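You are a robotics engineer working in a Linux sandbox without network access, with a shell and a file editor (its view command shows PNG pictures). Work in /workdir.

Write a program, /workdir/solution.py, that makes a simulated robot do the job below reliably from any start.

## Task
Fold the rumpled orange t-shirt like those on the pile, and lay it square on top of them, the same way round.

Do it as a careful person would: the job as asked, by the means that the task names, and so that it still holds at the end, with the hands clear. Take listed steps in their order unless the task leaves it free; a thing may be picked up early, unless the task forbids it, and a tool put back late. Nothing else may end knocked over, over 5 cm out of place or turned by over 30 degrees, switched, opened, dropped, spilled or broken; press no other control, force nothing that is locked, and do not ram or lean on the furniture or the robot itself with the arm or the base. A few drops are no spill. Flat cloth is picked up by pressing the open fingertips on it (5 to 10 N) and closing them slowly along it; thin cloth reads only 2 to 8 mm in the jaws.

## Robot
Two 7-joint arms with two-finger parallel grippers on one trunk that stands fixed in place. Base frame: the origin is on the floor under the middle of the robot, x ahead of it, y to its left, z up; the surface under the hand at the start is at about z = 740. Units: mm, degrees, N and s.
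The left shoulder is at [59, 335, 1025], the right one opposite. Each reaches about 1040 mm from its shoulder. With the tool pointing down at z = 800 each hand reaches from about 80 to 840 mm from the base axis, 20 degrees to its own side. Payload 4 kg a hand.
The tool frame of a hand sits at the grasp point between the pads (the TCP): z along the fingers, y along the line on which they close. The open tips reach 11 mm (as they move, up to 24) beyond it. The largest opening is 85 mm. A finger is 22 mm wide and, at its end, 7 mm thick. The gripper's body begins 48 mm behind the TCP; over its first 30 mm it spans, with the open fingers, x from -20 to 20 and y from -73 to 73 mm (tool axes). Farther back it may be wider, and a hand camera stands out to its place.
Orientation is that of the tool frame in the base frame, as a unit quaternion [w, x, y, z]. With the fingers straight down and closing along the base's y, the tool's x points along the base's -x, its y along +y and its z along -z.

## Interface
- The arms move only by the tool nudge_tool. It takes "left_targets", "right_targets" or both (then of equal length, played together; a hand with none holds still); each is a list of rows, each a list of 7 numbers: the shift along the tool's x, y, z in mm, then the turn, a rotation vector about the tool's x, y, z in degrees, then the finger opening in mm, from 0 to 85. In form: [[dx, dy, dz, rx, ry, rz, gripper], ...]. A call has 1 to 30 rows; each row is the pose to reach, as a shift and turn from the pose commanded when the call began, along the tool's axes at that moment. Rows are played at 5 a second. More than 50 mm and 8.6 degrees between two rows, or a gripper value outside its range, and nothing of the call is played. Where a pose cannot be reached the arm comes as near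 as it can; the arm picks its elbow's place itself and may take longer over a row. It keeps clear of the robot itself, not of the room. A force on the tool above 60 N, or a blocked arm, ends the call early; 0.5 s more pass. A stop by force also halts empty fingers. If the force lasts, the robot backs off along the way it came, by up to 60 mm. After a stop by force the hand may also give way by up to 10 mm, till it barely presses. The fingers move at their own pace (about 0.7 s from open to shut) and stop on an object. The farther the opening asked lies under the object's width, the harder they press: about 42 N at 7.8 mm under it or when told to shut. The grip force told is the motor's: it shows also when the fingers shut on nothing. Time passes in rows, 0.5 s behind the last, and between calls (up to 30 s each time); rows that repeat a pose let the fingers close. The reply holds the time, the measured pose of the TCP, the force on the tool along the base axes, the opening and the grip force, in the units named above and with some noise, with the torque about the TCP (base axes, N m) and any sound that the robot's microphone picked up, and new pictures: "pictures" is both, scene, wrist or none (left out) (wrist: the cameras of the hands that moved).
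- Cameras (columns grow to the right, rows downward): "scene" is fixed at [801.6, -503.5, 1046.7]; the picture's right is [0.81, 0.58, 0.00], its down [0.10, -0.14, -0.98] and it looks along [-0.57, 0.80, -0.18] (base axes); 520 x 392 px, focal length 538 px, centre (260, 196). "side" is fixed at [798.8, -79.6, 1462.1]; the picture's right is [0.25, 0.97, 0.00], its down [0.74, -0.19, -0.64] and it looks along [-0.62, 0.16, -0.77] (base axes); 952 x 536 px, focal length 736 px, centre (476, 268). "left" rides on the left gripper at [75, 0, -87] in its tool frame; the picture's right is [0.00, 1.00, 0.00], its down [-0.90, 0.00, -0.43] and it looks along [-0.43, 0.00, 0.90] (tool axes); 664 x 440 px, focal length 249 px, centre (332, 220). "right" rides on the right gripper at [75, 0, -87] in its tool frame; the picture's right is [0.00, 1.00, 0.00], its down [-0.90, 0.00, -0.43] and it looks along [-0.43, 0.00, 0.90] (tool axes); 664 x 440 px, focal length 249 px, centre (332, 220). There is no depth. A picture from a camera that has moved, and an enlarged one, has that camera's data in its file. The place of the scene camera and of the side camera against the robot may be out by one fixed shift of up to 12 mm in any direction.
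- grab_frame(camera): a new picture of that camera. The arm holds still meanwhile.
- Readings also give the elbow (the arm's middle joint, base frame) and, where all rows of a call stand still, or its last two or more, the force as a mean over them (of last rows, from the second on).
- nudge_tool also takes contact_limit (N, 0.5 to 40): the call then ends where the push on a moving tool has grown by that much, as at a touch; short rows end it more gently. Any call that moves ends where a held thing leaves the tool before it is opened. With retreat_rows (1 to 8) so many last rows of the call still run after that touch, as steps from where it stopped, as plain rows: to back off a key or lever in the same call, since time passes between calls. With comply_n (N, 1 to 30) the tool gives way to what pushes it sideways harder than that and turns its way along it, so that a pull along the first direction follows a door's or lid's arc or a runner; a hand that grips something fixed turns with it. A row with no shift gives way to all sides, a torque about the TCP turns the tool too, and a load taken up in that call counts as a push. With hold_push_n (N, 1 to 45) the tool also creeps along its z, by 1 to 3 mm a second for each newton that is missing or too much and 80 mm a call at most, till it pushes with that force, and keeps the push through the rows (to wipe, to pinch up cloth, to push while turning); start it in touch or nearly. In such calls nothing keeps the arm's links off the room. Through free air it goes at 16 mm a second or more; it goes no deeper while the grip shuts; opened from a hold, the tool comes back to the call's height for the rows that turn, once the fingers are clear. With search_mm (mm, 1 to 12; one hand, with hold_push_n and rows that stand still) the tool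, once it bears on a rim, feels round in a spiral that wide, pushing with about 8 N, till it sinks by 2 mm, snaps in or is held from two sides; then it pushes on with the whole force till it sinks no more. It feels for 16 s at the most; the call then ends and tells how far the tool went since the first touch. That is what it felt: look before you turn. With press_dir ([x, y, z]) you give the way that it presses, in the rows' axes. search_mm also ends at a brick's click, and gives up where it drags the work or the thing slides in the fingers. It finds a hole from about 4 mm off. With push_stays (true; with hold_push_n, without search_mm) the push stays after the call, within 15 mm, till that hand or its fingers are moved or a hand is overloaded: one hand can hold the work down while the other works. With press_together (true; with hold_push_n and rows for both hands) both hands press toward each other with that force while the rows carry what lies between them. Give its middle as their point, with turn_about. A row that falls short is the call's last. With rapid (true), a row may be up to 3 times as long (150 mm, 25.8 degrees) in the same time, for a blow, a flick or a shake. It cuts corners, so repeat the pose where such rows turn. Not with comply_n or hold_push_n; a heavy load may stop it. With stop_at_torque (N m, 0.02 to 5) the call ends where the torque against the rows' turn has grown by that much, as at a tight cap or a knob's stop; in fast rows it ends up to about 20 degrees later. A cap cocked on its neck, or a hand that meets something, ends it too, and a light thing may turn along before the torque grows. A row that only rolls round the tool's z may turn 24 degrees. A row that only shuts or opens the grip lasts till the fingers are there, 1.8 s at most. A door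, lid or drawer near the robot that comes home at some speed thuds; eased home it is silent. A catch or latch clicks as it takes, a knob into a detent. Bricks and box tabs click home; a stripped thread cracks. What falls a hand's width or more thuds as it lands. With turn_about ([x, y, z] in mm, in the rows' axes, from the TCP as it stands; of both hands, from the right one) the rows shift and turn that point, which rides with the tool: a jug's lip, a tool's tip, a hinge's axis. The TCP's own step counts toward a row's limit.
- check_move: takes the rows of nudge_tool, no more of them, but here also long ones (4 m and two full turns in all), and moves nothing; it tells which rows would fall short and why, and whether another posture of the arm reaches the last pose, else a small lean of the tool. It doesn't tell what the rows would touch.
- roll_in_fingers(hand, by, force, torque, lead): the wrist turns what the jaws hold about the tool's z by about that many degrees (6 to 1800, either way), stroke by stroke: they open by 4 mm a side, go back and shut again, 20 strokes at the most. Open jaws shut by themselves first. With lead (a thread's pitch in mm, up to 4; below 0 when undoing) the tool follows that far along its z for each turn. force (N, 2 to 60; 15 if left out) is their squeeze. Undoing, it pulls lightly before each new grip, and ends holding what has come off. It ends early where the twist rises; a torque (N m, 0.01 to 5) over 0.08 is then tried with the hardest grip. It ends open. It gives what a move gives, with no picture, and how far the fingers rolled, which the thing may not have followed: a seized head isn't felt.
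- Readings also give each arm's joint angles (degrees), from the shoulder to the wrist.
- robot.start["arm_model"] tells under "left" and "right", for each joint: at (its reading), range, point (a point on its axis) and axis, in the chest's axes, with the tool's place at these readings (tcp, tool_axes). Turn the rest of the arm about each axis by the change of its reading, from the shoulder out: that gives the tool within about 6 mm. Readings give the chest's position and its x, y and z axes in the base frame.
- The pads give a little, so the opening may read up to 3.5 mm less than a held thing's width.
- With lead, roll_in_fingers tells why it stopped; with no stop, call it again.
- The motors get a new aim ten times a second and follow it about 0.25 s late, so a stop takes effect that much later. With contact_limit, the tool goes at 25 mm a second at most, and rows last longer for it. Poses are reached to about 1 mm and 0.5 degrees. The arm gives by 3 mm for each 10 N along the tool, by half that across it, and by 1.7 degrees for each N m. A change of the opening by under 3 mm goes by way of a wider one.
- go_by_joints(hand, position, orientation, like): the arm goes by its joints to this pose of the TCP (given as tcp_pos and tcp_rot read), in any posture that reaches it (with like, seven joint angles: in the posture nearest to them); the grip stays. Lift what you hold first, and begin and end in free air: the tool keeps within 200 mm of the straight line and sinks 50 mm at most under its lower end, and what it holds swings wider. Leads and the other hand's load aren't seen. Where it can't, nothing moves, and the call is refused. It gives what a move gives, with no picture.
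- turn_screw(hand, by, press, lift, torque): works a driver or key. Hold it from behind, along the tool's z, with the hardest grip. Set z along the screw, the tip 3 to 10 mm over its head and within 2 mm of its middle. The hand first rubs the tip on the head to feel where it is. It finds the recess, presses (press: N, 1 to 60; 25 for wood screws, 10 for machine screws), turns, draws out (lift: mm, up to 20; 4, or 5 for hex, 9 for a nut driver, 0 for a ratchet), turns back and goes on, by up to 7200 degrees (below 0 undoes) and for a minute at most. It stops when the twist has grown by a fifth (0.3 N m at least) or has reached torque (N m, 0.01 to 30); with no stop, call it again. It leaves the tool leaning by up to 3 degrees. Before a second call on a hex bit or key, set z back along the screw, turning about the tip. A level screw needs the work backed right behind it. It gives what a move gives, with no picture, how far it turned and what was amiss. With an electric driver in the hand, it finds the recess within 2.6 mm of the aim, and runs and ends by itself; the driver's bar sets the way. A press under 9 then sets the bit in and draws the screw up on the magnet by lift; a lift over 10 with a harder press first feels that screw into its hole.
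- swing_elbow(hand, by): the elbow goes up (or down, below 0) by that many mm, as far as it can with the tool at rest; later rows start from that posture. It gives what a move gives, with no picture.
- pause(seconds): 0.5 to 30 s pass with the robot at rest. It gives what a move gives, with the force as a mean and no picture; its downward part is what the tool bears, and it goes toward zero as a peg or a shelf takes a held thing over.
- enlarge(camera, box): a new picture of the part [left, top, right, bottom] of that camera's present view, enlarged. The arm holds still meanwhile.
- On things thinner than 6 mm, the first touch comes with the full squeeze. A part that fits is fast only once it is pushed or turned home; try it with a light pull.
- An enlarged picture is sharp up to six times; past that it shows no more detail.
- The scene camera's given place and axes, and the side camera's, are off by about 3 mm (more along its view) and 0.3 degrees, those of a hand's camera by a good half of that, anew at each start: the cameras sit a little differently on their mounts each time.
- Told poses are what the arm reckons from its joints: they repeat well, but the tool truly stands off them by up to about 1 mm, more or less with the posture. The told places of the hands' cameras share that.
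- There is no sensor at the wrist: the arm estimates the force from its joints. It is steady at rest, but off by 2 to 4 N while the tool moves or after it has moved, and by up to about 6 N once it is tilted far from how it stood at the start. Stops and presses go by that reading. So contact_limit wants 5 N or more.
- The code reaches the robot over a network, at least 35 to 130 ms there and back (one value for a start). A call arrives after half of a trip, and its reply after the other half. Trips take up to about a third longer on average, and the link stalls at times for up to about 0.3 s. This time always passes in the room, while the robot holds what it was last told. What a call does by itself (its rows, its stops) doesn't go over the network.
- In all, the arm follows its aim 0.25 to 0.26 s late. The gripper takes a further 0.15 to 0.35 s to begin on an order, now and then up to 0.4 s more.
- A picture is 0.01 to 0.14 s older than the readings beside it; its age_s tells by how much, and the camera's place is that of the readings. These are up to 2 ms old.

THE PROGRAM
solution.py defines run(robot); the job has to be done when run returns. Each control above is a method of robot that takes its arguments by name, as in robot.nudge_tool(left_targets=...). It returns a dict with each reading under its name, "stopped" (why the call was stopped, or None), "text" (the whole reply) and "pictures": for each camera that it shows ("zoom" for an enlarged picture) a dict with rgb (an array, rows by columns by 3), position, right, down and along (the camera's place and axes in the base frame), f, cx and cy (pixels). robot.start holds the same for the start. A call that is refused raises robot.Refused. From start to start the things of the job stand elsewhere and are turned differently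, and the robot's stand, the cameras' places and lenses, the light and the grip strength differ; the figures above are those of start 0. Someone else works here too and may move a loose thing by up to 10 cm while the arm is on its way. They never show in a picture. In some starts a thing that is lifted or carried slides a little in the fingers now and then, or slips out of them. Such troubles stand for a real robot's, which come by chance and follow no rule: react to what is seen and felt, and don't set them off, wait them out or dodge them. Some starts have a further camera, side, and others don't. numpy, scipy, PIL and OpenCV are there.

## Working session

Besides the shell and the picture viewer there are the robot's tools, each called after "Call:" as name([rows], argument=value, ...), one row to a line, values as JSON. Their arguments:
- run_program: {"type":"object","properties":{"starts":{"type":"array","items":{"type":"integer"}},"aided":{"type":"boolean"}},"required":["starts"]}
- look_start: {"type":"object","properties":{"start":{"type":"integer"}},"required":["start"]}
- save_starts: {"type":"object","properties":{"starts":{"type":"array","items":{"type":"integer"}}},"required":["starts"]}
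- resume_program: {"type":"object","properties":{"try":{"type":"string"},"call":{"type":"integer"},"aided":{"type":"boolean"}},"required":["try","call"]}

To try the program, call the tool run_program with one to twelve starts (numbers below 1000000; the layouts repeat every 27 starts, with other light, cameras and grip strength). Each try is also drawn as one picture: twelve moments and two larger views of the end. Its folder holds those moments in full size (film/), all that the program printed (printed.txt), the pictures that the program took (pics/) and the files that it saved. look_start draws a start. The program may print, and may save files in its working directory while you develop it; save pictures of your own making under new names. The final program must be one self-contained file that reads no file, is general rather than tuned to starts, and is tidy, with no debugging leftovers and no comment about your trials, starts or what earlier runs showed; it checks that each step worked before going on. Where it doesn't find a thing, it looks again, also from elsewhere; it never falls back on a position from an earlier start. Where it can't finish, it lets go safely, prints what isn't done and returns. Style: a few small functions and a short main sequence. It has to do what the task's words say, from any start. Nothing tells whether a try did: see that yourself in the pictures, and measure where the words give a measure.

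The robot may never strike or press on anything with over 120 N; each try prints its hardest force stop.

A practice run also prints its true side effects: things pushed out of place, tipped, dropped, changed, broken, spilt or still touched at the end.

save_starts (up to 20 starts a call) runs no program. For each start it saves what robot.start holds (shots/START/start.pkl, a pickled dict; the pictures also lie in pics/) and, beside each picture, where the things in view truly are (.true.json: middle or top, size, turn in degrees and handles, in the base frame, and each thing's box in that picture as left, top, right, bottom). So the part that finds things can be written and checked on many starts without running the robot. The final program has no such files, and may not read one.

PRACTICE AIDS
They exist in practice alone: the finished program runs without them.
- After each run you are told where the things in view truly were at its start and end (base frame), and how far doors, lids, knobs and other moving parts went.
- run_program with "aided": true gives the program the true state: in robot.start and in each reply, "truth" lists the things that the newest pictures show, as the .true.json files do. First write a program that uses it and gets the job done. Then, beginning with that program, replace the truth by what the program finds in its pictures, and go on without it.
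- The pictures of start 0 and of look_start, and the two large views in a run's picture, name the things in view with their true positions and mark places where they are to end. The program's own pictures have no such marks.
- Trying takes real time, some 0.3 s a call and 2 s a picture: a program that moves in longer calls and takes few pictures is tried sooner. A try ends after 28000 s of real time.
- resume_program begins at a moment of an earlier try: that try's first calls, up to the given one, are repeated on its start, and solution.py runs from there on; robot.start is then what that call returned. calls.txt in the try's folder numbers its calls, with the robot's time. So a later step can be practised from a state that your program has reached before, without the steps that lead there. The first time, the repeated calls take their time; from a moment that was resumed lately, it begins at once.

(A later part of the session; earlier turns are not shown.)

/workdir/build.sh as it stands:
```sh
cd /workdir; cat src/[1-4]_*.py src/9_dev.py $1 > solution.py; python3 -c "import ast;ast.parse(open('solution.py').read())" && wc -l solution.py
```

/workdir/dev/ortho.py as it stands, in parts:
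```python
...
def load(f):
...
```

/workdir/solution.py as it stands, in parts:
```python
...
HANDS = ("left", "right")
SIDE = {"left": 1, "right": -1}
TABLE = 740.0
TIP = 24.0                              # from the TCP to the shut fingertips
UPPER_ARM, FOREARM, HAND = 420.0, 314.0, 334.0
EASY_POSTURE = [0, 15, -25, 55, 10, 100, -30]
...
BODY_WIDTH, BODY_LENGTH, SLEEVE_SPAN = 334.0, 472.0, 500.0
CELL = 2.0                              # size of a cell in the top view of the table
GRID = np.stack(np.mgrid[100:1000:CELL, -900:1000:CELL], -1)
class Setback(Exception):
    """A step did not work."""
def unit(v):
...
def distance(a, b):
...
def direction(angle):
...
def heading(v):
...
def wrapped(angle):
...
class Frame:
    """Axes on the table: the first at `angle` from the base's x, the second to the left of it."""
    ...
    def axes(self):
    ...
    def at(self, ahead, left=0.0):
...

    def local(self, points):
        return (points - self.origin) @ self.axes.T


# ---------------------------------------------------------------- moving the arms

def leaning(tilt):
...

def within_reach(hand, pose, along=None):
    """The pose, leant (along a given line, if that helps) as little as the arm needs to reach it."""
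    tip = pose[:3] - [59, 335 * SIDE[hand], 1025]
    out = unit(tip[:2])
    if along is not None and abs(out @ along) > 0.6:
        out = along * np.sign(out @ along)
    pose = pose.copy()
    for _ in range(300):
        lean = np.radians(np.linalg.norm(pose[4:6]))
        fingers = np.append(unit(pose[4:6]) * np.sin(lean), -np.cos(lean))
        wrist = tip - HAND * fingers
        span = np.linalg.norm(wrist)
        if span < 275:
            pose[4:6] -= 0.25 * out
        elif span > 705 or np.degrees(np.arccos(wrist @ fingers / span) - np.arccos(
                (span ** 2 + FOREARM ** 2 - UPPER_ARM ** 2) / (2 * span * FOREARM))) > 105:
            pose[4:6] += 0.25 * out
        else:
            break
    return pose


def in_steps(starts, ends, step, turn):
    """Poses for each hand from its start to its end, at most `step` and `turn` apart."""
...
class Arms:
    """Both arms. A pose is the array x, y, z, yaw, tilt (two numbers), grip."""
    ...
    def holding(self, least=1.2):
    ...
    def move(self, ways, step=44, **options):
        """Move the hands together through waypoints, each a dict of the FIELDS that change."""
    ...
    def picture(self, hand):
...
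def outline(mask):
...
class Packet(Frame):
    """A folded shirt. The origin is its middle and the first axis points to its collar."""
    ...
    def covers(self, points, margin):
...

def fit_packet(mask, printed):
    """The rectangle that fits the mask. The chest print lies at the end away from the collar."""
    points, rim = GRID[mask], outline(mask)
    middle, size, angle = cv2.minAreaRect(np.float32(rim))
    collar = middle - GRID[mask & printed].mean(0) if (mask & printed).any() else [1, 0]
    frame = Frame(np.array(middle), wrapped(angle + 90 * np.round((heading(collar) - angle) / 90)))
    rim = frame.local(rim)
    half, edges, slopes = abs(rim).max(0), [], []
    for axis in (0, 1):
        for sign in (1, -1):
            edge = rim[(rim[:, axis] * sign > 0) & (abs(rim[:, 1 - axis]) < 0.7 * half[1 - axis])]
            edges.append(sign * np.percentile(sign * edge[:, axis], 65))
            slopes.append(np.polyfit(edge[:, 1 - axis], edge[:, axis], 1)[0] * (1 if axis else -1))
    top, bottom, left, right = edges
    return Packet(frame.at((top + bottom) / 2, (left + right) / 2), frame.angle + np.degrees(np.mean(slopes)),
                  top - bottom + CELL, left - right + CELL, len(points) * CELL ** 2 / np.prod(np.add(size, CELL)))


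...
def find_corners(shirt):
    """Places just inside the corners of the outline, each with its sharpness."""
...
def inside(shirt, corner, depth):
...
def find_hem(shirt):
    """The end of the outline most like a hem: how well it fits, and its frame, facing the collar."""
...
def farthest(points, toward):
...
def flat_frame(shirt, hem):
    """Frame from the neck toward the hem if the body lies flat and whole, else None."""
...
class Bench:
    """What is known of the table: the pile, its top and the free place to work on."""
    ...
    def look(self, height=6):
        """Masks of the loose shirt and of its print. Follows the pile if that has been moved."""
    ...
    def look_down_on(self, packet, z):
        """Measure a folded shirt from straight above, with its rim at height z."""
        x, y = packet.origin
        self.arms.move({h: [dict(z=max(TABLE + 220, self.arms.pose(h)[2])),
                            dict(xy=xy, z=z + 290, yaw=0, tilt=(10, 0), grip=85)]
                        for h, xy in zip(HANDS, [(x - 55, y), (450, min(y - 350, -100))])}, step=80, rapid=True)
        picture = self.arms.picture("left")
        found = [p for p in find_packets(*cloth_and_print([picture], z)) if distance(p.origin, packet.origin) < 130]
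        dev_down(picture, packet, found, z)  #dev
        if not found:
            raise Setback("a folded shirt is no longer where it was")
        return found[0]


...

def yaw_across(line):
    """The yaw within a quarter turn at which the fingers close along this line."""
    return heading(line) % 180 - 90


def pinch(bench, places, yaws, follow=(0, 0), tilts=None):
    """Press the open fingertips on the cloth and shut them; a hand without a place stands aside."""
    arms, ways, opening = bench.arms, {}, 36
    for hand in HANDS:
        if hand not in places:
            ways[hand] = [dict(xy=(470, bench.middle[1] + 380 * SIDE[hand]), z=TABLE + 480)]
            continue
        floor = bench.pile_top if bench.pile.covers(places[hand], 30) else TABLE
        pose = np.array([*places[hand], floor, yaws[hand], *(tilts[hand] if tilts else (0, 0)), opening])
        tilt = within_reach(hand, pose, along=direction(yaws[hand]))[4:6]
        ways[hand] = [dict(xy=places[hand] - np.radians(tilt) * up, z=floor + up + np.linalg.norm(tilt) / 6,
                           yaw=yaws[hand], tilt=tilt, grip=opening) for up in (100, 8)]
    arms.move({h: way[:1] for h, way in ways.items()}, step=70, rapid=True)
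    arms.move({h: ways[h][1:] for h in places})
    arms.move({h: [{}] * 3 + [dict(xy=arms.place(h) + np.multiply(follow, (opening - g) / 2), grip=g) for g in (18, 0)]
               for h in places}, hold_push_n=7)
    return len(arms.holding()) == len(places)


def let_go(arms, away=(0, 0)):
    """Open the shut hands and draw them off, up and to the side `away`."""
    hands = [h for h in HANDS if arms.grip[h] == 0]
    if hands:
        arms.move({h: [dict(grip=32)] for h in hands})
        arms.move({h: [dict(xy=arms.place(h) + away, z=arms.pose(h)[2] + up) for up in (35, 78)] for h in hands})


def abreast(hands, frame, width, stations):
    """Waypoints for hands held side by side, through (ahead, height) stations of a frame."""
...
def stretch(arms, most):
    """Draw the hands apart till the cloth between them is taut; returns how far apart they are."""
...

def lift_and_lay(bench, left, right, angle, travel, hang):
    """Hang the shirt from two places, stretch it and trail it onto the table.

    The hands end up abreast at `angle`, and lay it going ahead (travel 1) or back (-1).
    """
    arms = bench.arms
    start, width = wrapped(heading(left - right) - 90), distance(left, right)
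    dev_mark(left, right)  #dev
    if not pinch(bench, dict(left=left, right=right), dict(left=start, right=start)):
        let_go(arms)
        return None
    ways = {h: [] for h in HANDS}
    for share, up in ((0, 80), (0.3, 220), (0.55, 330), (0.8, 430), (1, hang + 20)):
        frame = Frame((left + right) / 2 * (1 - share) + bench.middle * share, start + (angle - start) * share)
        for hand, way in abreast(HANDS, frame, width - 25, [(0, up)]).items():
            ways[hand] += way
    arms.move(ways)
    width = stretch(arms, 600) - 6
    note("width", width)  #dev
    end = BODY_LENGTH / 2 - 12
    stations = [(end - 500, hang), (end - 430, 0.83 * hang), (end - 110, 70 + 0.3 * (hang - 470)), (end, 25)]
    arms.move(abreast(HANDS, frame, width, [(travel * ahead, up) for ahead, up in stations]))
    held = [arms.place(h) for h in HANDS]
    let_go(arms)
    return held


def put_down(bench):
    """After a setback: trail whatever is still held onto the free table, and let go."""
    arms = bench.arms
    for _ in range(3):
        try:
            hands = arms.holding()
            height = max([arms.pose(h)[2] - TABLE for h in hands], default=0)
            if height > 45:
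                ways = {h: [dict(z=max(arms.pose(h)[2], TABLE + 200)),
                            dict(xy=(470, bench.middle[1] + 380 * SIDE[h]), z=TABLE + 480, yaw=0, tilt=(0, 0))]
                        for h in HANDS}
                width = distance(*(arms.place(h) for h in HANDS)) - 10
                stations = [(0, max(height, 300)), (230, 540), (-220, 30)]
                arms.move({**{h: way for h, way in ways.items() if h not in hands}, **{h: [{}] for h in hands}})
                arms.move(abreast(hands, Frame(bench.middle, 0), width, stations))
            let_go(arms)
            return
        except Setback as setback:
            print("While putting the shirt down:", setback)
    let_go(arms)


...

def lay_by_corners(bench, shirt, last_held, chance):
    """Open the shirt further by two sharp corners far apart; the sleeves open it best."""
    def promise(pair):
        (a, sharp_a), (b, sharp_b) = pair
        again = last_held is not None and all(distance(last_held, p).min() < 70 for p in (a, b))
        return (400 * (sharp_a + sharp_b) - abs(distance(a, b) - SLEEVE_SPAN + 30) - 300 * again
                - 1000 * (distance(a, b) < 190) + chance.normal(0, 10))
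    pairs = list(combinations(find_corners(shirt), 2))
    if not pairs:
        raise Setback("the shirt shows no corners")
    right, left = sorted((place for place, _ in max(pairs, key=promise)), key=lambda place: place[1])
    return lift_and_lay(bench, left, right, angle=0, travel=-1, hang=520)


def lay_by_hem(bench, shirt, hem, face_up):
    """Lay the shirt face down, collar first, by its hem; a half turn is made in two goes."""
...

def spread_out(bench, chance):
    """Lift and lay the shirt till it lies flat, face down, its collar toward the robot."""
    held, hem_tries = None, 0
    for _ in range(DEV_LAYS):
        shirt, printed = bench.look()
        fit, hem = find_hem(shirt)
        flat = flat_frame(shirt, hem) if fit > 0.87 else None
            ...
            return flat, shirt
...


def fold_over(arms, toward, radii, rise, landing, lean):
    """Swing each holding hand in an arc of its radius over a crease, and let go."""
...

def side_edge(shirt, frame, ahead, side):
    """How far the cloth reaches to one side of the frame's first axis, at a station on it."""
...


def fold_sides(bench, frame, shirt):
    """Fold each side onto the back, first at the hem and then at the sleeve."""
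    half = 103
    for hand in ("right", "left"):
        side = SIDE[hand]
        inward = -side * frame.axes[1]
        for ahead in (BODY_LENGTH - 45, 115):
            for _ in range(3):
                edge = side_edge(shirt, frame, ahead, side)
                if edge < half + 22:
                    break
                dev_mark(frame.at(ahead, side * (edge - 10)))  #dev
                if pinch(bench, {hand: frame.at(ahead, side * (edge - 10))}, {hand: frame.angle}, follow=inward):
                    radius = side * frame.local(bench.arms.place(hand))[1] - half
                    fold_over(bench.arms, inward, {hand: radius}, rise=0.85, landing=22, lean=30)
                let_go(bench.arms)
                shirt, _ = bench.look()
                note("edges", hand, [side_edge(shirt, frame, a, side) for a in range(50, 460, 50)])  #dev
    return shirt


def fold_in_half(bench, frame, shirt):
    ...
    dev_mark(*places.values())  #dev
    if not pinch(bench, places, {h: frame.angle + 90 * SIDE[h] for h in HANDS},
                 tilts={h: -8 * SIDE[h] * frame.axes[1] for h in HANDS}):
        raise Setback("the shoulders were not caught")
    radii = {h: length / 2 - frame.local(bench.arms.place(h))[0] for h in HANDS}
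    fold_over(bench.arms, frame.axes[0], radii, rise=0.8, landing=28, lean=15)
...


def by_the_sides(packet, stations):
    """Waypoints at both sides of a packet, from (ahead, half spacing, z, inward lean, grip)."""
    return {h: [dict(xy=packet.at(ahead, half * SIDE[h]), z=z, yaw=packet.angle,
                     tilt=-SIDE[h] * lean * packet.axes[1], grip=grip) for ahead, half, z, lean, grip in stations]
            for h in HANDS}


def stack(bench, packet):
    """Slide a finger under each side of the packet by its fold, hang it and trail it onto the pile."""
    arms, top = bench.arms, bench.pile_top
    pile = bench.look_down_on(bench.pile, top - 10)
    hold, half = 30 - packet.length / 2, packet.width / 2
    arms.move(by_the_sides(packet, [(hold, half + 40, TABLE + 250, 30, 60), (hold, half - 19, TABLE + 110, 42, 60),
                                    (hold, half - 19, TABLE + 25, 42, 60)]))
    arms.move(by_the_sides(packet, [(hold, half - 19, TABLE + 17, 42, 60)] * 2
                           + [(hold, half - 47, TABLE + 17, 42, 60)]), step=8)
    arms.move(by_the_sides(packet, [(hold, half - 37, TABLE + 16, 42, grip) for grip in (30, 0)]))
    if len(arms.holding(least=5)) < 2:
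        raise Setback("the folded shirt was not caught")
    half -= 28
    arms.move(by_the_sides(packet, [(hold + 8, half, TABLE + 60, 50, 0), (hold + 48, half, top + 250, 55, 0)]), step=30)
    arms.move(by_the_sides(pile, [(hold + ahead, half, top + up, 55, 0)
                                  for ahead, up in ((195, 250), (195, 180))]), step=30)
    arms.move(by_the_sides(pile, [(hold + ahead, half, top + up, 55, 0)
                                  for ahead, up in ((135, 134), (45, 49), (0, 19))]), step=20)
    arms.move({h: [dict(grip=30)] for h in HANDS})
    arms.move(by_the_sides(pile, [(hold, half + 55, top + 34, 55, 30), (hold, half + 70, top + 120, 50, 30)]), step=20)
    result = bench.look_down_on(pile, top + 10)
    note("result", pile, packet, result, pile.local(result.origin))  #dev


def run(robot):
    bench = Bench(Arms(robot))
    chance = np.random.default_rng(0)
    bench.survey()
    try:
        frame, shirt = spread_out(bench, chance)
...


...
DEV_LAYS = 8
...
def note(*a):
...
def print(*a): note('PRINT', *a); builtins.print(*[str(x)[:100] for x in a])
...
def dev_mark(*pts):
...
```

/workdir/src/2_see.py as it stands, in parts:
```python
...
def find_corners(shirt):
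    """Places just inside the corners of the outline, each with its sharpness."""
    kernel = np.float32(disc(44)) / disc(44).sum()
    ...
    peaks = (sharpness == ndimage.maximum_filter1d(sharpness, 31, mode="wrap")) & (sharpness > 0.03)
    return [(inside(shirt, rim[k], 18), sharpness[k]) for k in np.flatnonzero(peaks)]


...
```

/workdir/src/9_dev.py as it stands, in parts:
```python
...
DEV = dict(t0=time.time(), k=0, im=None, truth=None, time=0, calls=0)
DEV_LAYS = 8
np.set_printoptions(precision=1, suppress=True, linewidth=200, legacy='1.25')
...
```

View /workdir/v/a.png

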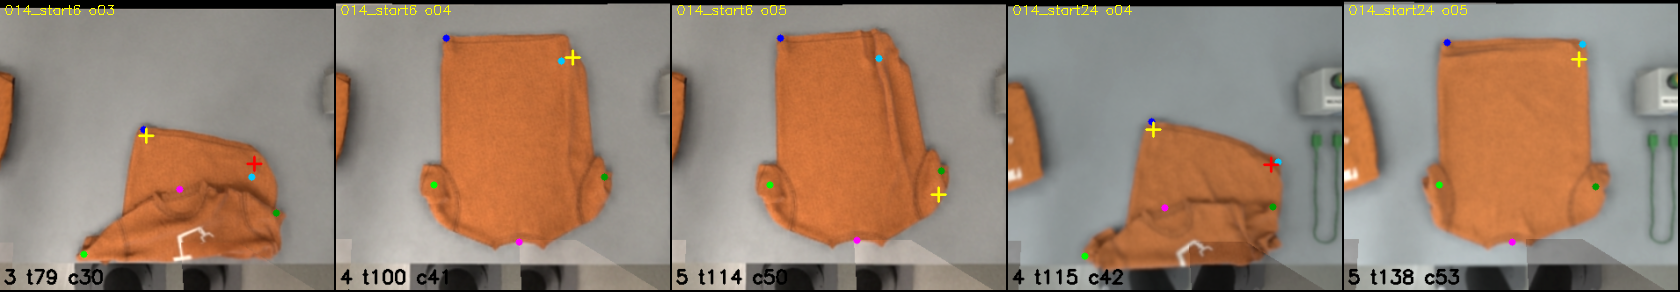

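```bash
cd /workdir && cat > dev/ed.py <<'E'
import re,glob
def sub(old,new,count=1):
    hits=[p for p in glob.glob('/workdir/src/*.py') if old in open(p).read()]
    assert len(hits)==1,(old,hits); s=open(hits[0]).read(); assert count==0 or s.count(old)==count,(old,s.count(old))
    open(hits[0],'w').write(s.replace(old,new))
def put(name,text):
    """replace the def `name` (top level or method) by text"""
    for p in sorted(glob.glob('/workdir/src/[1-4]*.py')):
        s=open(p).read(); m=re.search(r'^( *)def %s\(.*\n(?:\1 +.*\n|\n(?=\n*\1 +\S))*'%name,s,re.M)
        if m: open(p,'w').write(s[:m.start()]+(text.lstrip('\n') if text else '')+(s[m.end():] if text else s[m.end():].lstrip('\n'))); return
    raise KeyError(name)
E
python3 - <<'E'
import sys; sys.path.insert(0,'dev')
from ed import *
sub('''    def local(self, points):
        return (points - self.origin) @ self.axes.T
''','''    def local(self, points):
        return (points - self.origin) @ self.axes.T

    def turned(self, angle):
        return Frame(self.origin, self.angle + angle)
''')
sub('''UPPER_ARM, FOREARM''','''SHOULDER = {hand: np.array([59.0, 335.0 * SIDE[hand], 1025.0]) for hand in HANDS}
UPPER_ARM, FOREARM''')
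put('within_reach','''
def within_reach(hand, pose, along=None):
    """The pose, leant (along a given line, if that helps) as little as the arm needs to reach it."""
    tip = pose[:3] - SHOULDER[hand]
    tip *= min(1, 1052 / np.linalg.norm(tip))
    out = unit(tip[:2])
    if along is not None and abs(out @ along) > 0.7 and np.linalg.norm(tip[:2]) < 860:
        out = along * np.sign(out @ along)
    pose = np.concatenate([SHOULDER[hand] + tip, pose[3:]])
    for _ in range(400):
        lean = np.radians(np.linalg.norm(pose[4:6]))
        fingers = np.append(unit(pose[4:6]) * np.sin(lean), -np.cos(lean))
        wrist = tip - HAND * fingers
        span = np.linalg.norm(wrist)
        if span < 275:
            pose[4:6] -= 0.25 * out
        elif span > 708 + 16 * np.sin(lean) or np.degrees(np.arccos(wrist @ fingers / span) - np.arccos(
                (span ** 2 + FOREARM ** 2 - UPPER_ARM ** 2) / (2 * span * FOREARM))) > 105:
            pose[4:6] += 0.25 * unit(out * np.degrees(np.arccos(-unit(tip)[2])) - pose[4:6])
        else:
            break
    return pose
''')
put('fit_packet','''
def extents(mask, frame, stations):
    """How far the mask reaches along the frame's first axis, at stations on its second."""
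    ahead, left = frame.local(GRID[mask]).T
    return np.array([ahead[abs(left - station) < 3].max(initial=-50) for station in stations])


def fit_packet(mask, printed):
    """The rectangle that fits the mask. The chest print lies at the end away from the collar."""
    middle, size, angle = cv2.minAreaRect(np.float32(outline(mask)))
    collar = middle - GRID[mask & printed].mean(0) if (mask & printed).any() else [1, 0]
    frame = Frame(np.array(middle), wrapped(angle + 90 * np.round((heading(collar) - angle) / 90)))
    stations = np.linspace(-0.35, 0.35, 25) * min(size)
    sides = np.array([extents(mask, frame.turned(turn), stations) for turn in (0, 180, 90, -90)])
    top, bottom, left, right = np.percentile(sides, 65, axis=1)
    skew = np.degrees(np.polyfit(stations, sides.mean(0), 1)[0])
    return Packet(frame.at((top - bottom) / 2, (left - right) / 2), frame.angle - skew,
                  top + bottom, left + right, mask.sum() * CELL ** 2 / np.prod(np.add(size, CELL)))
''')
put('yaw_across','')
sub("ways[hand] = [dict(xy=(470, bench.middle[1] + 380 * SIDE[hand]), z=TABLE + 480)]","ways[hand] = [aside(bench, hand)]")
sub('''def pinch(bench''','''def aside(bench, hand):
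    """The waypoint at which an idle hand is out of the other's way."""
    return dict(xy=(450, SIDE[hand] * max(380, 540 + SIDE[hand] * bench.middle[1])), z=TABLE + 440, yaw=0, tilt=(0, 0))


def nearer_hand(place):
    return "left" if place[1] > 0 else "right"


def pinch(bench''')
put('abreast','''
def abreast(frame, width, stations):
    """Waypoints for the hands side by side, through (ahead, height) stations of a frame."""
    return {h: [dict(xy=frame.at(ahead, SIDE[h] * width / 2), z=TABLE + up, yaw=frame.angle, tilt=(0, 0))
                for ahead, up in stations] for h in HANDS}
''')
put('lift_and_lay','''
def lift_and_lay(bench, left, right, angle, travel):
    """Hang the shirt from two places, stretch it and trail it onto the table.

    The hands turn till they are abreast at `angle`, and lay it going ahead (travel 1) or back (-1).
    Returns the places where they let go.
    """
    arms = bench.arms
    start, width = wrapped(heading(left - right) - 90), distance(left, right)
    dev_mark(left, right)  #dev
    pinch(bench, dict(left=left, right=right), dict(left=start, right=start))
    ways = {h: [] for h in HANDS}
    for share, up in ((0, 80), (0.3, 200), (0.55, 300), (0.8, 400), (1, 490)):
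        frame = Frame((left + right) / 2 * (1 - share) + bench.middle * share, start + (angle - start) * share)
        for hand, way in abreast(frame, min(width - 25, 450), [(0, up)]).items():
            ways[hand] += way
    arms.move(ways)
    width = stretch(arms, 560) - 6
    note("width", width)  #dev
    stations = [(-285, 470), (-220, 390), (100, 70), (210, 25)]
    arms.move(abreast(frame, min(width, 500), [(travel * ahead, up) for ahead, up in stations]))
    return let_go(arms)


def trail(bench, hand, side):
    """Hang the shirt from one hand and trail it aslant over the table, toward the left (1) or right (-1)."""
    line = Frame(bench.middle, 90 - 35 * SIDE[nearer_hand(bench.middle)])
    bench.arms.move({hand: [dict(z=max(TABLE + 200, bench.arms.pose(hand)[2]))] + [
        dict(xy=line.at(side * ahead), z=TABLE + up, yaw=0, tilt=(0, 0))
        for ahead, up in ((0, 560), (-265, 590), (-255, 550), (170, 110), (255, 30))]})
    return let_go(bench.arms)
''')
put('let_go','''
def let_go(arms, away=(0, 0)):
    """Open the shut hands and draw them off, up and by `away`. Returns the places where they let go."""
    places = {h: arms.place(h) for h in HANDS if arms.grip[h] == 0}
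    if places:
        arms.move({h: [dict(grip=32)] for h in places})
        arms.move({h: [dict(xy=places[h] + away, z=arms.pose(h)[2] + up) for up in (35, 78)] for h in places})
    return list(places.values())
''')
put('put_down','''
def put_down(bench):
    """After a setback: lay whatever is still held on the free table, and let go."""
    arms = bench.arms
    for _ in range(2):
        hands = [h for h in arms.holding() if arms.pose(h)[2] > TABLE + 35]
        try:
            if len(hands) == 2:
                width = distance(*(arms.place(h) for h in HANDS)) - 10
                arms.move(abreast(Frame(bench.middle, 0), width, [(0, 300), (-100, 30)]))
            elif hands:
                idle, = set(HANDS) - set(hands)
                arms.move({idle: [dict(grip=32, z=max(arms.pose(idle)[2], TABLE + 200)), aside(bench, idle)]})
                return trail(bench, hands[0], SIDE[hands[0]])
            break
        except Setback as setback:
            print("While putting the shirt down:", setback)
    return let_go(arms)
''')
sub('''    return len(arms.holding()) == len(places)
''','''    if len(arms.holding()) < len(places):
        raise Setback("the fingers shut on nothing")
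''')
put('lay_by_corners','''
def hang_by_a_tip(bench, shirt, held):
    """Hang the shirt from its sharpest corner, away from where it was last held, and lay it out long."""
    hand = nearer_hand(bench.middle)

    def promise(corner):
        place, sharpness = corner
        return (sharpness + min((distance(place, p) for p in held), default=0) / 1000
                - (distance(place, SHOULDER[hand][:2]) > 880))
    place, _ = max(find_corners(shirt), key=promise)
    outward = place - GRID[shirt].mean(0)
    dev_mark(place)  #dev
    pinch(bench, {hand: place}, {hand: heading(outward) % 180 - 90})
    return trail(bench, hand, np.sign(outward[1]))


def lay_by_corners(bench, shirt, held):
    """Lay the shirt by the corner that hung lowest and the held one that is farthest from it.

    From a sleeve, the hem's other side hangs lowest; from these two, the other sleeve.
    """
    corners = np.array([place for place, _ in find_corners(shirt)])
    down = unit(GRID[shirt].mean(0) - held[0]) if len(held) == 1 else [1, 0]
    lowest = farthest(corners, down)
    partner = max(held, key=lambda place: distance(place, lowest))
    right, left = sorted([lowest, corners[np.argmin(distance(corners, partner))]], key=lambda place: place[1])
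    if distance(left, right) < 200:
        return hang_by_a_tip(bench, shirt, held)
    return lift_and_lay(bench, left, right, angle=0, travel=-1)


def lay_by_sleeves(bench, shirt, hem):
    """Lay an open shirt by its sleeves, so that its hem falls straight."""
    rim = outline(shirt)
    rim = rim[abs(hem.local(rim)[:, 0] - hem.local(rim)[:, 0].max() + 90) < 20]
    sleeves = [inside(shirt, farthest(rim, side * hem.axes[1]), 16) for side in (1, -1)]
    right, left = sorted(sleeves, key=lambda place: place[1])
    return lift_and_lay(bench, left, right, angle=0, travel=-1)
''')
put('spread_out','''
def spread_out(bench):
    """Lift and lay the shirt till it lies flat, face down, its collar toward the robot."""
    held, done = [], []
    for _ in range(DEV_LAYS):
        shirt, printed = bench.look()
        fit, hem = find_hem(shirt)
        is_open = fit > 0.87 and shirt.sum() * CELL ** 2 > 0.86 * BODY_WIDTH * BODY_LENGTH
        face_up = printed.sum() * CELL ** 2 > 500 if is_open else abs(hem.angle) < 90
        in_place = is_open and not face_up and abs(hem.angle) > 165
        note("hem", fit, hem, "area", shirt.sum() * 4, "print", printed.sum() * 4, is_open, face_up)  #dev
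        if in_place and fit > 0.965 and (frame := flat_frame(shirt, hem)):
            return frame, shirt
        try:
            if in_place and done[-1:] == ["hem"]:
                step, held = "sleeves", lay_by_sleeves(bench, shirt, hem)
            elif is_open or (fit > 0.87 and done[-1:] != ["hem"]):
                step, held = "hem", lay_by_hem(bench, shirt, hem, face_up)
            elif "tip" in done[-2:] and done[-1] != "hem":
                step, held = "corners", lay_by_corners(bench, shirt, held)
            else:
                step, held = "tip", hang_by_a_tip(bench, shirt, held)
            done.append(step)
        except Setback as setback:
            print("While spreading the shirt:", setback)
            was_lifted = any(bench.arms.pose(h)[2] > TABLE + 35 for h in bench.arms.holding())
            held = put_down(bench)
            held, done = (held, ["tip"]) if was_lifted and len(held) == 1 else ([], [])
    raise Setback("the shirt would not lie flat")
''')
put('side_edge','')
put('fold_sides','''
def fold_sides(bench, frame, shirt):
    """Fold each side onto the back, first at the hem and then at the sleeve."""
    half = 99
    for side in (-1, 1):
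        outward = frame.turned(90 * side)
        for ahead, slant in ((BODY_LENGTH - 45, 3), (115, -3)):
            inward = -direction(outward.angle + side * slant)
            edge, = extents(shirt, outward, [-side * ahead])
            if edge < half + 22:
                continue
            place = frame.at(ahead, side * (edge - 10))
            hand = nearer_hand(place)
            dev_mark(place)  #dev
            pinch(bench, {hand: place}, {hand: frame.angle}, follow=inward)
            radius = outward.local(bench.arms.place(hand))[0] - half
            fold_over(bench.arms, inward, {hand: radius}, rise=0.85, landing=22, lean=30)
            shirt, _ = bench.look()
            note("edges", side, extents(shirt, outward, -side * np.arange(50, 460, 50)).round())  #dev
    return shirt
''')
sub('''    if not pinch(bench, places, {h: frame.angle + 90 * SIDE[h] for h in HANDS},
                 tilts={h: -8 * SIDE[h] * frame.axes[1] for h in HANDS}):
        raise Setback("the shoulders were not caught")
''','''    pinch(bench, places, {h: frame.angle + 90 * SIDE[h] for h in HANDS},
          tilts={h: -8 * SIDE[h] * frame.axes[1] for h in HANDS})
''')
put('by_the_sides','''
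def by_the_sides(packet, stations):
    """Waypoints at both sides of a packet, from (ahead, half spacing, z, lean, grip).

    The fingers point inward and somewhat ahead, and close from above and below.
    """
    return {h: [dict(xy=packet.at(ahead, half * SIDE[h]), z=z, yaw=packet.angle + 35 * SIDE[h], grip=grip,
                     tilt=lean * direction(packet.angle - 55 * SIDE[h])) for ahead, half, z, lean, grip in stations]
            for h in HANDS}
''')
put('stack','''
def stack(bench, packet):
    """Slide a finger under each side of the packet by its open end, hang it and trail it onto the pile."""
    arms, top = bench.arms, bench.pile_top
    pile = bench.look_down_on(bench.pile, top - 5)
    hold, half = packet.length / 2 - 32, packet.width / 2 - 8
    arms.move(by_the_sides(packet, [(hold, half + 50, TABLE + 250, 30, 60), (hold, half, TABLE + 110, 44, 60),
                                    (hold, half, TABLE + 27, 44, 60)]))
    arms.move(by_the_sides(packet, [(hold, half, TABLE + 18, 44, 60)] * 2
                           + [(hold, half - 42, TABLE + 18, 44, 60)]), step=8)
    arms.picture("right")  #dev
    arms.move(by_the_sides(packet, [(hold - 4, half - 32, TABLE + 16, 44, grip) for grip in (30, 0)]))
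    arms.picture("right")  #dev
    if len(arms.holding(least=5)) < 2:
        raise Setback("the folded shirt was not caught")
    half -= 28
    arms.move(by_the_sides(packet, [(hold + ahead, half, z, 55, 0) for ahead, z in (
        (-10, TABLE + 70), (-70, TABLE + 180), (-150, top + 240))]), step=30)
    arms.robot.grab_frame(camera="scene")  #dev
    arms.move(by_the_sides(pile, [(hold - 215, half, top + up, 55, 0) for up in (240, 215)]), step=30)
    arms.robot.grab_frame(camera="scene")  #dev
    arms.move(by_the_sides(pile, [(hold + ahead, half, top + up, 55, 0)
                                  for ahead, up in ((-170, 160), (-60, 60), (-4, 28))]), step=20)
    arms.robot.grab_frame(camera="scene")  #dev
    arms.move({h: [dict(grip=30)] for h in HANDS})
    arms.move(by_the_sides(pile, [(hold - 30, half + 55, top + 38, 55, 30), (hold - 60, half + 70, top + 130, 50, 30)]), step=20)
    result = bench.look_down_on(pile, top + 18)
    note("result", pile, packet, result, pile.local(result.origin))  #dev
''')
sub('''    chance = np.random.default_rng(0)
''','')
sub("spread_out(bench, chance)","spread_out(bench)")
sub("dict(xy=xy, z=z + 290, yaw=0, tilt=(10, 0), grip=85)","dict(xy=xy, z=TABLE + 400, yaw=0, tilt=(10, 0), grip=85)")
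sub("[(x - 55, y), (450, min(y - 350, -100))]","[(x - 80, y), (450, min(y - 350, -100))]")
E
cat > dev/r1.py <<'E'
run0=run
def run(robot):
    if robot.start['time']<1: return run0(robot)
    bench=Bench(Arms(robot)); bench.middle=np.array([550,33.]); bench.pile=Packet(np.array([572.3,445.2]),14.2,228,207,.9); bench.pile_top=772
    packet=bench.look_down_on(fit_packet(*bench.look(height=15)),TABLE+15)
    stack(bench,packet)
E
sh build.sh dev/r1.py; sed -n '97,101p' runs/014_start24/calls.txt | cut -c1-60
cat > dev/t2.py <<'E'
import sys,glob,json,os,time; os.chdir('/workdir/v'); sys.path[:0]=['/workdir','/workdir/dev']
from solution import *; from ortho import load
import builtins; print=builtins.print
def state(f):
    d=pickle.load(open(f,'rb'))
    for k in ('shirt','printed'): d[k]=np.unpackbits(d[k])[:GRID[...,0].size].reshape(GRID.shape[:2])>0
    return d
if __name__=='__main__':
  for f in sorted(glob.glob('/workdir/runs/014*/o01.pkl')):
    d=state(f); A=d['truth']['own_corners'][3][:2]
    print([(round(float(s),2),int(distance(p,A))) for p,s in sorted(find_corners(d['shirt']),key=lambda c:-c[1])])
  d=state('/workdir/runs/014_start24/o10.pkl'); print(fit_packet(d['shirt'],d['printed']))
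  print(fit_packet(Packet(np.array([500,0.]),13,230,200,1).covers(GRID,0),d['printed']&False))
  for t in ([598,544,800,-48,*(55*direction(42)),0],[681,428,800,-27,*(55*direction(63)),0],[800,0,760,0,0,0,0]): print(within_reach('right',np.array(t)))
E
python3 dev/t2.py
```

```text
778 solution.py
97 226.5 s go_by_joints
98 231.4 s go_by_joints
99 231.5 s grab_frame
100 231.6 s grab_frame
101 234.4 s nudge_tool
[(0.21, 171), (0.2, 160), (0.19, 66), (0.18, 14), (0.18, 81), (0.14, 217), (0.08, 198)]
[(0.21, 75), (0.21, 69), (0.2, 161), (0.2, 169), (0.2, 13), (0.16, 149), (0.14, 218), (0.09, 195)]
[(0.24, 71), (0.2, 170), (0.19, 65), (0.18, 161), (0.17, 13), (0.17, 148), (0.14, 216), (0.09, 196)]
[(0.21, 172), (0.21, 162), (0.21, 11), (0.18, 69), (0.16, 219), (0.14, 85)]
[(0.21, 158), (0.2, 79), (0.2, 168), (0.19, 65), (0.15, 217), (0.11, 24), (0.08, 195), (0.03, 215)]
[(0.21, 168), (0.2, 68), (0.2, 159), (0.18, 15), (0.17, 76), (0.15, 215), (0.08, 195)]
[(0.21, 171), (0.2, 160), (0.2, 65), (0.18, 13), (0.16, 80), (0.14, 218), (0.08, 197)]
[(0.2, 169), (0.2, 160), (0.19, 66), (0.18, 14), (0.16, 83), (0.14, 218), (0.08, 196)]
Packet(origin=array([694.3,  26.7]), angle=-2.6850845602377915, length=227.8291970077701, width=225.904499353824, fullness=0.866157138720312)
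Packet(origin=array([500.,   0.]), angle=12.973094412167598, length=229.65650931967872, width=199.67524152254452, fullness=0.9829796796644938)
[596.3 541.2 800.7 -48.   40.7  57.6   0. ]
[681. 428. 800. -27.  25.  49.   0.]
[800.    0.  760.    0.   16.4   7.4   0. ]
```

```bash
cd /workdir && cat > dev/t3.py <<'E'
import sys; sys.path.insert(0,'/workdir/dev')
from t2 import *
ims=[]
for f in sorted(glob.glob('/workdir/runs/014*/o01.pkl')):
    d=state(f); A=d['truth']['own_corners'][3][:2]; P=GRID[d['shirt']]
    C=[p for p,s in find_corners(d['shirt'])]
    print(sorted([(int((distance(P,p)<100).sum()/10),int(distance(p,A))) for p in C])[:4], sorted([(-int(distance(p,P.mean(0))),int(distance(p,A))) for p in C])[:3])
    im=cv2.imread(f[:-3]+'png'); o=d['middle']+[340,380]; c=np.int32((o-P.mean(0))/2); im=cv2.resize(im[c[0]-75:c[0]+75,c[1]-75:c[1]+75],None,fx=2,fy=2,interpolation=cv2.INTER_CUBIC)
    for p in C: cv2.circle(im,tuple(map(int,((o-p)-2*(c-75))[::-1])),3,(0,255,255),-1)
    ims.append(im)
cv2.imwrite('a.png',np.hstack(ims[:4]))
E
rm v/a.png; python3 dev/t3.py
```

```text
[(261, 171), (289, 198), (293, 14), (298, 160)] [(-112, 14), (-102, 66), (-100, 171)]
[(258, 169), (280, 13), (292, 195), (295, 161)] [(-115, 13), (-104, 69), (-100, 169)]
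[(231, 170), (271, 196), (272, 13), (284, 71)] [(-114, 13), (-103, 65), (-103, 170)]
[(278, 172), (280, 11), (290, 162), (316, 219)] [(-114, 11), (-99, 69), (-99, 172)]
[(277, 168), (290, 195), (291, 158), (305, 79)] [(-104, 65), (-100, 24), (-96, 168)]
[(267, 168), (294, 195), (295, 15), (300, 159)] [(-112, 15), (-104, 68), (-99, 168)]
[(263, 171), (291, 13), (291, 197), (293, 160)] [(-113, 13), (-102, 65), (-100, 171)]
[(271, 169), (289, 14), (296, 196), (297, 160)] [(-114, 14), (-102, 66), (-99, 169)]
```

View /workdir/v/a.png

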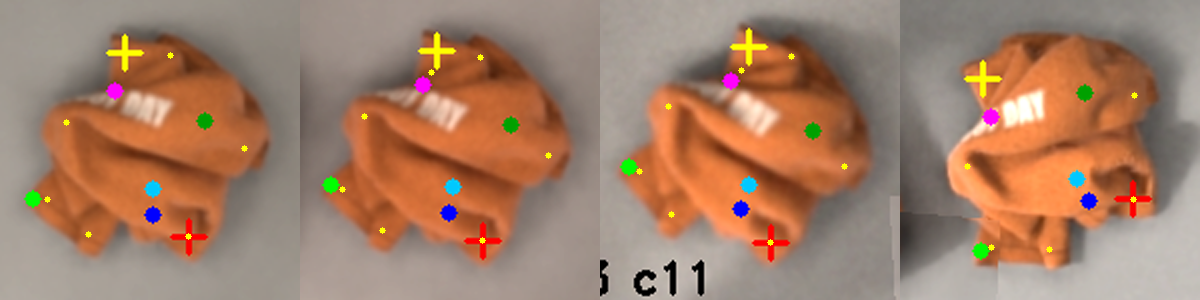

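```bash
cd /workdir && python3 - <<'E'
import sys; sys.path.insert(0,'dev')
from ed import *
sub('"""Places just inside the corners of the outline, each with its sharpness."""','"""Places just inside the corners of the outline."""')
sub("return [(inside(shirt, rim[k], 18), sharpness[k]) for k in np.flatnonzero(peaks)]","return np.array([inside(shirt, corner, 18) for corner in rim[peaks]])")
put('hang_by_a_tip','''
def hang_by_a_tip(bench, shirt, held):
    """Hang the shirt from the corner that sticks out farthest, and lay it out long."""
    hand, middle, corners = nearer_hand(bench.middle), GRID[shirt].mean(0), find_corners(shirt)
    sticking_out = np.min([distance(corners, place) for place in held or [middle]], axis=0)
    place = corners[np.argmax(sticking_out * (distance(corners, SHOULDER[hand][:2]) < 880))]
    dev_mark(place)  #dev
    pinch(bench, {hand: place}, {hand: heading(place - middle) % 180 - 90})
    return trail(bench, hand, np.sign(place[1] - middle[1]))
''')
E
sh build.sh dev/r1.py
```

```text
773 solution.py
```

Call:
resume_program(try="014_start24", call=100, aided=true)

```text
start 24: the program ran to its end; ended at 270 s after 22 calls; force stops 0; side effects: none; picture: runs/015_start24/film.png
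truly, at the start (base frame, mm): orange t-shirt middle [537.0, 183.0, 764.0], its own corners (two of the hem, then the upper outer ends) [[468.0, 192.0, 741.0], [494.0, 187.0, 742.0], [555.0, 129.0, 741.0], [496.0, 308.0, 741.0]], the middle of its top edge [595.0, 217.0, 742.0], 21% lying open; green plug middle [571.0, -291.0, 746.0], turned -90.0 degrees; folded orange t-shirt middle [572.0, 443.0, 771.0], turned -75.0 degrees; folded orange t-shirt middle [582.0, 456.0, 750.0], turned -77.0 degrees
truly, at the end (base frame, mm): orange t-shirt middle [566.0, 448.0, 795.0], its own corners (two of the hem, then the upper outer ends) [[642.0, 505.0, 790.0], [670.0, 429.0, 790.0], [565.0, 362.0, 798.0], [563.0, 482.0, 794.0]], the middle of its top edge [681.0, 479.0, 787.0], 29% lying open; folded orange t-shirt middle [572.0, 443.0, 771.0], turned -75.0 degrees; folded orange t-shirt middle [582.0, 456.0, 750.0], turned -77.0 degrees
truly, parts that move: brown mailer right inner wall turns from 90 (shut) to 0 (open) degrees: 0 at the start, 0 to 0 on the way, 0 at the end; brown mailer right wall top turns from 90 (shut) to 0 (open) degrees: 0 at the start, 0 to 0 on the way, 0 at the end; brown mailer right back ear turns from 90 (shut) to 0 (open) degrees: 0 at the start, 0 to 0 on the way, 0 at the end; brown mailer right lid wing turns from 90 (shut) to 0 (open) degrees: 0 at the start, 0 to 0 on the way, 0 at the end; brown mailer right outer wall turns from 90 (shut) to 0 (open) degrees: -0 at the start, -0 to -0 on the way, -0 at the end; brown mailer right front ear turns from 90 (shut) to 0 (open) degrees: -0 at the start, -0 to -0 on the way, -0 at the end; brown mailer back wall turns from 90 (shut) to 0 (open) degrees: -0 at the start, -0 to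 -0 on the way, -0 at the end; brown mailer lid turns from 90 (shut) to 0 (open) degrees: -0 at the start, -0 to -0 on the way, -0 at the end
```

```bash
cd /workdir; R=runs/015_start24; rm v/a.png; python3 dev/tile.py v/a.png 4 300 $R/o02.png $(ls $R/pics/*right.png | tail -2) $R/o04.png $(ls $R/pics/*scene.png | tail -3) $R/film/11*; grep DOWN $R/log.txt | tail -1; sed -n '/DOWN 3 /,/DOWN 4 /p' $R/log.txt | cut -c1-130 | grep -v -e nudge -e DOWN | head -14
```

```text
[270|892|19] DOWN 4 [Packet(origin=([572.5, 446.2]), angle=13.7, length=232.7, width=225.8, fullness=0.869)] {'centre': [566.0, 448.0, 795.0], 'corners': [[443.0, 544.0, 788.0], [496.0, 313.0, 794.0], [707.0, 394.0, 789.0], [659.0, 572.0, 801.0]], 'top_z': 819.0, 'own_corners': [[642.0, 505.0, 790.0], [670.0, 429.0, 790.0], [565.0, 362.0, 798.0], [563.0, 482.0, 794.0]], 'lies_open': 0.29, 'neck': [681.0, 479.0, 787.0]}
      l: [780 130 766  33  24 -37  60] F[0.4, 0.6, -1.4] w59.6 g0.0 q[-16, 67, -35, 72, -16, 24, -12] 
      r: [775 -80 768 -37  27  35  60] F[1.5, 1.9, -1.8] w60.5 g0.1 q[-13, 67, -39, 76, -2, 14, -31]
      l: [780  90 759  33  24 -37  60] F[0.0, 1.4, 3.6] w60.1 g0.3 q[-12, 68, -34, 72, -17, 21, -14] 
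      r: [775 -40 760 -37  26  35  60] F[2.6, -1.9, 2.1] w60.7 g0.2 q[-7, 67, -36, 74, -4, 14, -34]
      l: [776  97 755  32  23 -37   0] F[0.7, 0.5, -0.1] w7.9 g15.3 q[-13, 68, -35, 72, -16, 22, -13] 
      r: [770 -50 755 -37  26  35   0] F[3.0, 1.2, -1.0] w6.8 g11.8 q[-9, 68, -37, 76, -3, 12, -32]
      l: [ 631  109 1011   33   30  -46    0] F[0.4, -0.7, -2.2] w7.9 g15.1 q[-39, 40, -60, 103, -26, 18, -13] 
      r: [ 624  -49 1011  -37   33   44    0] F[4.0, 0.3, -1.0] w6.4 g11.6 q[-31, 38, -61, 106, -13, 7, -35]
      l: [427 489 987  48  41 -37   0] F[-0.8, -0.5, -0.4] w7.7 g14.7 q[-110, 47, -73, 113, -15, 47, 7] 
      r: [463 336 987 -21  20  51   0] F[2.0, 2.3, -2.4] w6.4 g11.3 q[39, 40, -23, 88, -23, 2, -48]
      l: [629 539 798  49  41 -36   0] F[0.6, -0.8, -0.8] w7.9 g15.0 q[-75, 72, -53, 87, -9, 34, 9] 
      r: [667 386 800 -21  20  51   0] F[3.3, -1.3, -0.6] w6.4 g11.3 q[33, 79, -32, 41, -8, 17, -41]
      l: [629 539 799  49  41 -36  30] F[0.8, 0.7, 0.4] w29.7 g0.2 q[-75, 72, -53, 88, -9, 34, 9] 
      r: [668 386 800 -21  20  51  30] F[2.3, -0.2, 0.6] w30.4 g0.0 q[33, 79, -32, 41, -8, 17, -41]
```

View /workdir/v/a.png

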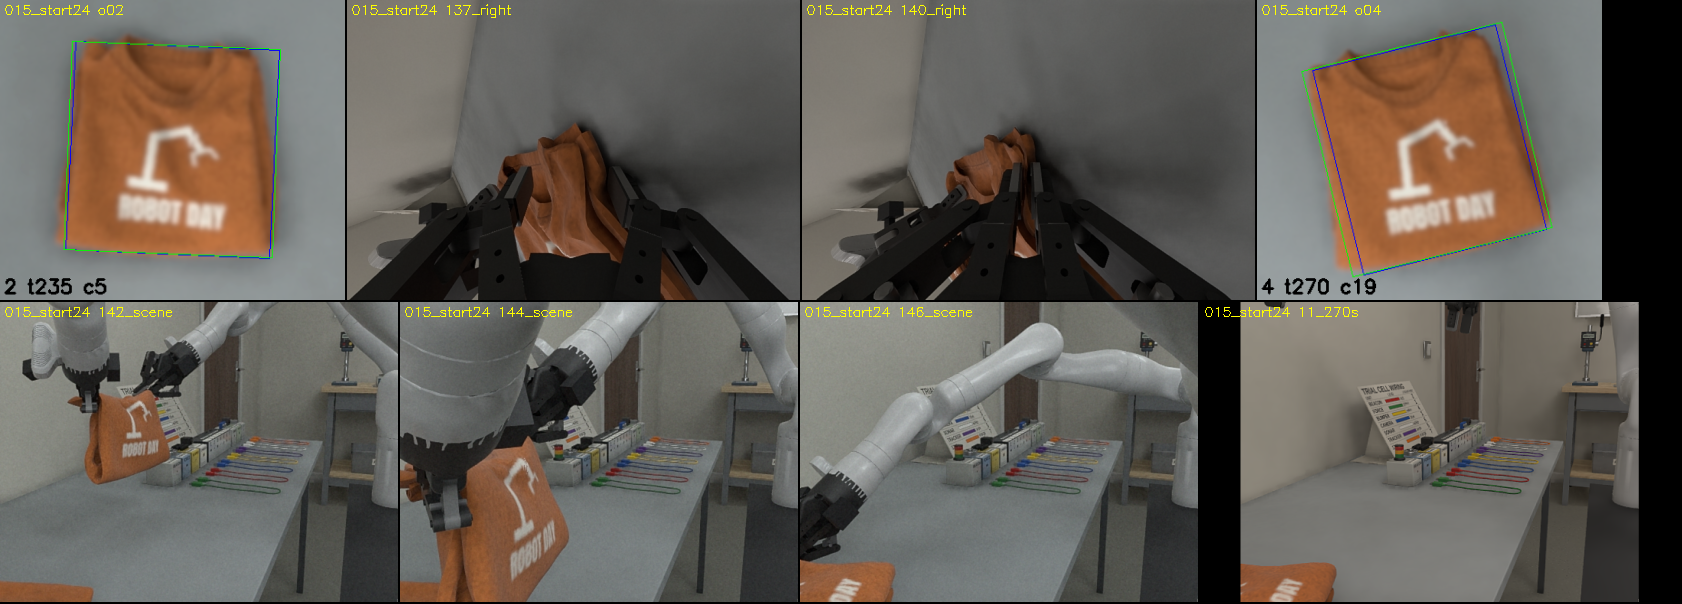

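```bash
cd /workdir && python3 - <<'E'
import sys; sys.path.insert(0,'dev')
from ed import *
put('within_reach','''
def strain(tip, tilt):
    """1 if the arm is too short for a tip (from its shoulder) at this tilt, -1 if cramped, else 0."""
    lean = np.radians(np.linalg.norm(tilt))
    fingers = np.append(unit(tilt) * np.sin(lean), -np.cos(lean))
    wrist = tip - HAND * fingers
    span, out = np.linalg.norm(wrist), unit(wrist[:2])
    if not 275 < span < 708 + 16 * np.sin(lean):
        return 1 if span > 275 else -1
    forearm = np.arcsin(wrist[2] / span) - np.arccos((span ** 2 + FOREARM ** 2 - UPPER_ARM ** 2) / (2 * span * FOREARM))
    bend = np.degrees(forearm - np.arctan2(fingers[:2] @ out, -fingers[2])) + 90
    sideways = np.degrees(abs(fingers[:2] @ [-out[1], out[0]]))
    return 1 if np.hypot(bend, sideways / 2) > 105 else -1 if bend + sideways < 18 else 0


def within_reach(hand, pose, along=None):
    """The pose, leant (along a given line, if that helps) as little as the arm needs to reach it."""
    tip, tilt = pose[:3] - SHOULDER[hand], pose[4:6].copy()
    tip *= min(1, 1052 / np.linalg.norm(tip))
    pointing = unit(tip[:2]) * np.degrees(np.arccos(-unit(tip)[2]))
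    easier = unit(pointing - tilt)
    if along is not None and abs(easier @ along) > 0.7 and np.linalg.norm(tip[:2]) < 860:
        easier = along * np.sign(easier @ along)
    for _ in range(int(2 * distance(pointing, tilt))):
        if not (way := strain(tip, tilt)):
            break
        tilt += 0.5 * way * easier
    return np.array([*(SHOULDER[hand] + tip), pose[3], *tilt, pose[6]])
''')
put('by_the_sides','''
def by_the_sides(packet, stations):
    """Waypoints at both sides of a packet, from (ahead, half spacing, z, lean, grip).

    The fingers close from above and below. They point inward, and as much ahead as the reach asks.
    """
    ways = {}
    for hand, side in SIDE.items():
        corner = np.append(packet.at(90, 70 * side), TABLE + 20) - SHOULDER[hand]
        yaws = packet.angle + side * np.arange(15, 50, 2)
        yaw = next((yaw for yaw in yaws if strain(1.02 * corner, 44 * direction(yaw - 90 * side)) < 1), yaws[-5])
        ways[hand] = [dict(xy=packet.at(ahead, half * side), z=z, yaw=yaw, tilt=lean * direction(yaw - 90 * side),
                           grip=grip) for ahead, half, z, lean, grip in stations]
    return ways
''')
sub('    arms.picture("right")  #dev\n','',0)
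sub('    arms.robot.grab_frame(camera="scene")  #dev\n','',0)
sub("DEV_LAYS = 8","DEV_LAYS = 10")
sub("(hold + ahead, half, z, 55, 0)","(hold + ahead, half, z, 48, 0)")
sub("top + up, 55, 0)","top + up, 48, 0)",0)
sub("top + 38, 55, 30), (hold - 60, half + 70, top + 130, 50, 30)","top + 40, 48, 30), (hold - 40, half + 70, top + 130, 44, 30)")
sub("(hold - 30, half + 55","(hold - 20, half + 55")
E
sh build.sh; cat > dev/t4.py <<'E'
import sys; sys.path.insert(0,'/workdir/dev')
from t2 import *
for x,y,a in ((541,629,-13),(377,320,0),(478,334,-25),(506,69,-5),(666,405,-6),(597,487,8),(700,-322,0),(620,200,0),(700,0,0)):
    w=by_the_sides(Frame(np.array([x,y],float),a),[(-130,75,990,48,0),(83,75,790,46,0)])
    print(x,y,a,*[within_reach(h,np.array([*d['xy'],d['z'],d['yaw'],*d['tilt'],0]))[:6].round().astype(int) for h in HANDS for d in w[h]])
t=time.time(); print(within_reach('left',np.array([850,-200,1230,0,0,0,0.])),time.time()-t)
for p in ([300,335,745],[350,200,745],[300,72,745],[470,160,1230],[470,160,1330],[250,100,1330]): print(within_reach('left',np.array([*p,0,0,0,0.])))
E
python3 dev/t4.py
```

```text
773 solution.py
541 629 -13 [431 731 990  34  28 -35] [639 683 790  34  26 -38] [397 585 990 -54  36  48] [603 534 791 -54  40  56]
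377 320 0 [247 395 990  15  12 -46] [460 395 790  15  12 -44] [247 245 990 -15  10  40] [460 245 790 -15   8  43]
478 334 -25 [392 457 990 -10  -8 -47] [585 367 790 -10  -8 -45] [328 321 990 -40  31  37] [522 231 790 -40  20  23]
506 69 -5 [383 155 990  10   8 -47] [595 136 790  10   8 -45] [370   6 990 -20  16  45] [582 -13 790 -20  16  43]
666 405 -6 [545 493 990  23  19 -44] [756 471 790  23  18 -42] [529 344 990 -47  35  33] [741 322 790 -47  34  31]
597 487 8 [458 543 990  23  19 -44] [669 573 790  23  18 -42] [479 395 990 -33  26  40] [690 424 790 -33  31  44]
700 -322 0 [ 570 -247  990   41   30  -35] [ 783 -247  790   41   30  -35] [ 570 -397  990  -21   17   45] [ 783 -397  790  -21   16   43]
620 200 0 [490 275 990  15  12 -46] [703 275 790  15  12 -44] [490 125 990 -15  12  46] [703 125 790 -15  12  44]
700 0 0 [570  75 990  15  12 -46] [783  75 790  15  12 -44] [570 -75 990 -15  12  46] [783 -75 790 -15  12  44]
[ 850.  -200.  1230.     0.    56.7  -38.4    0. ] 0.0024063587188720703
[300. 335. 745.   0.  -7.   0.   0.]
[350.  200.  745.    0.   -0.5   0.2   0. ]
[300.  72. 745.   0.   0.   0.   0.]
[ 470.   160.  1230.     0.     8.7   -3.7    0. ]
[ 470.   160.  1330.     0.    22.1   -9.4    0. ]
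[ 250.   100.  1330.     0.    15.1  -18.6    0. ]
```

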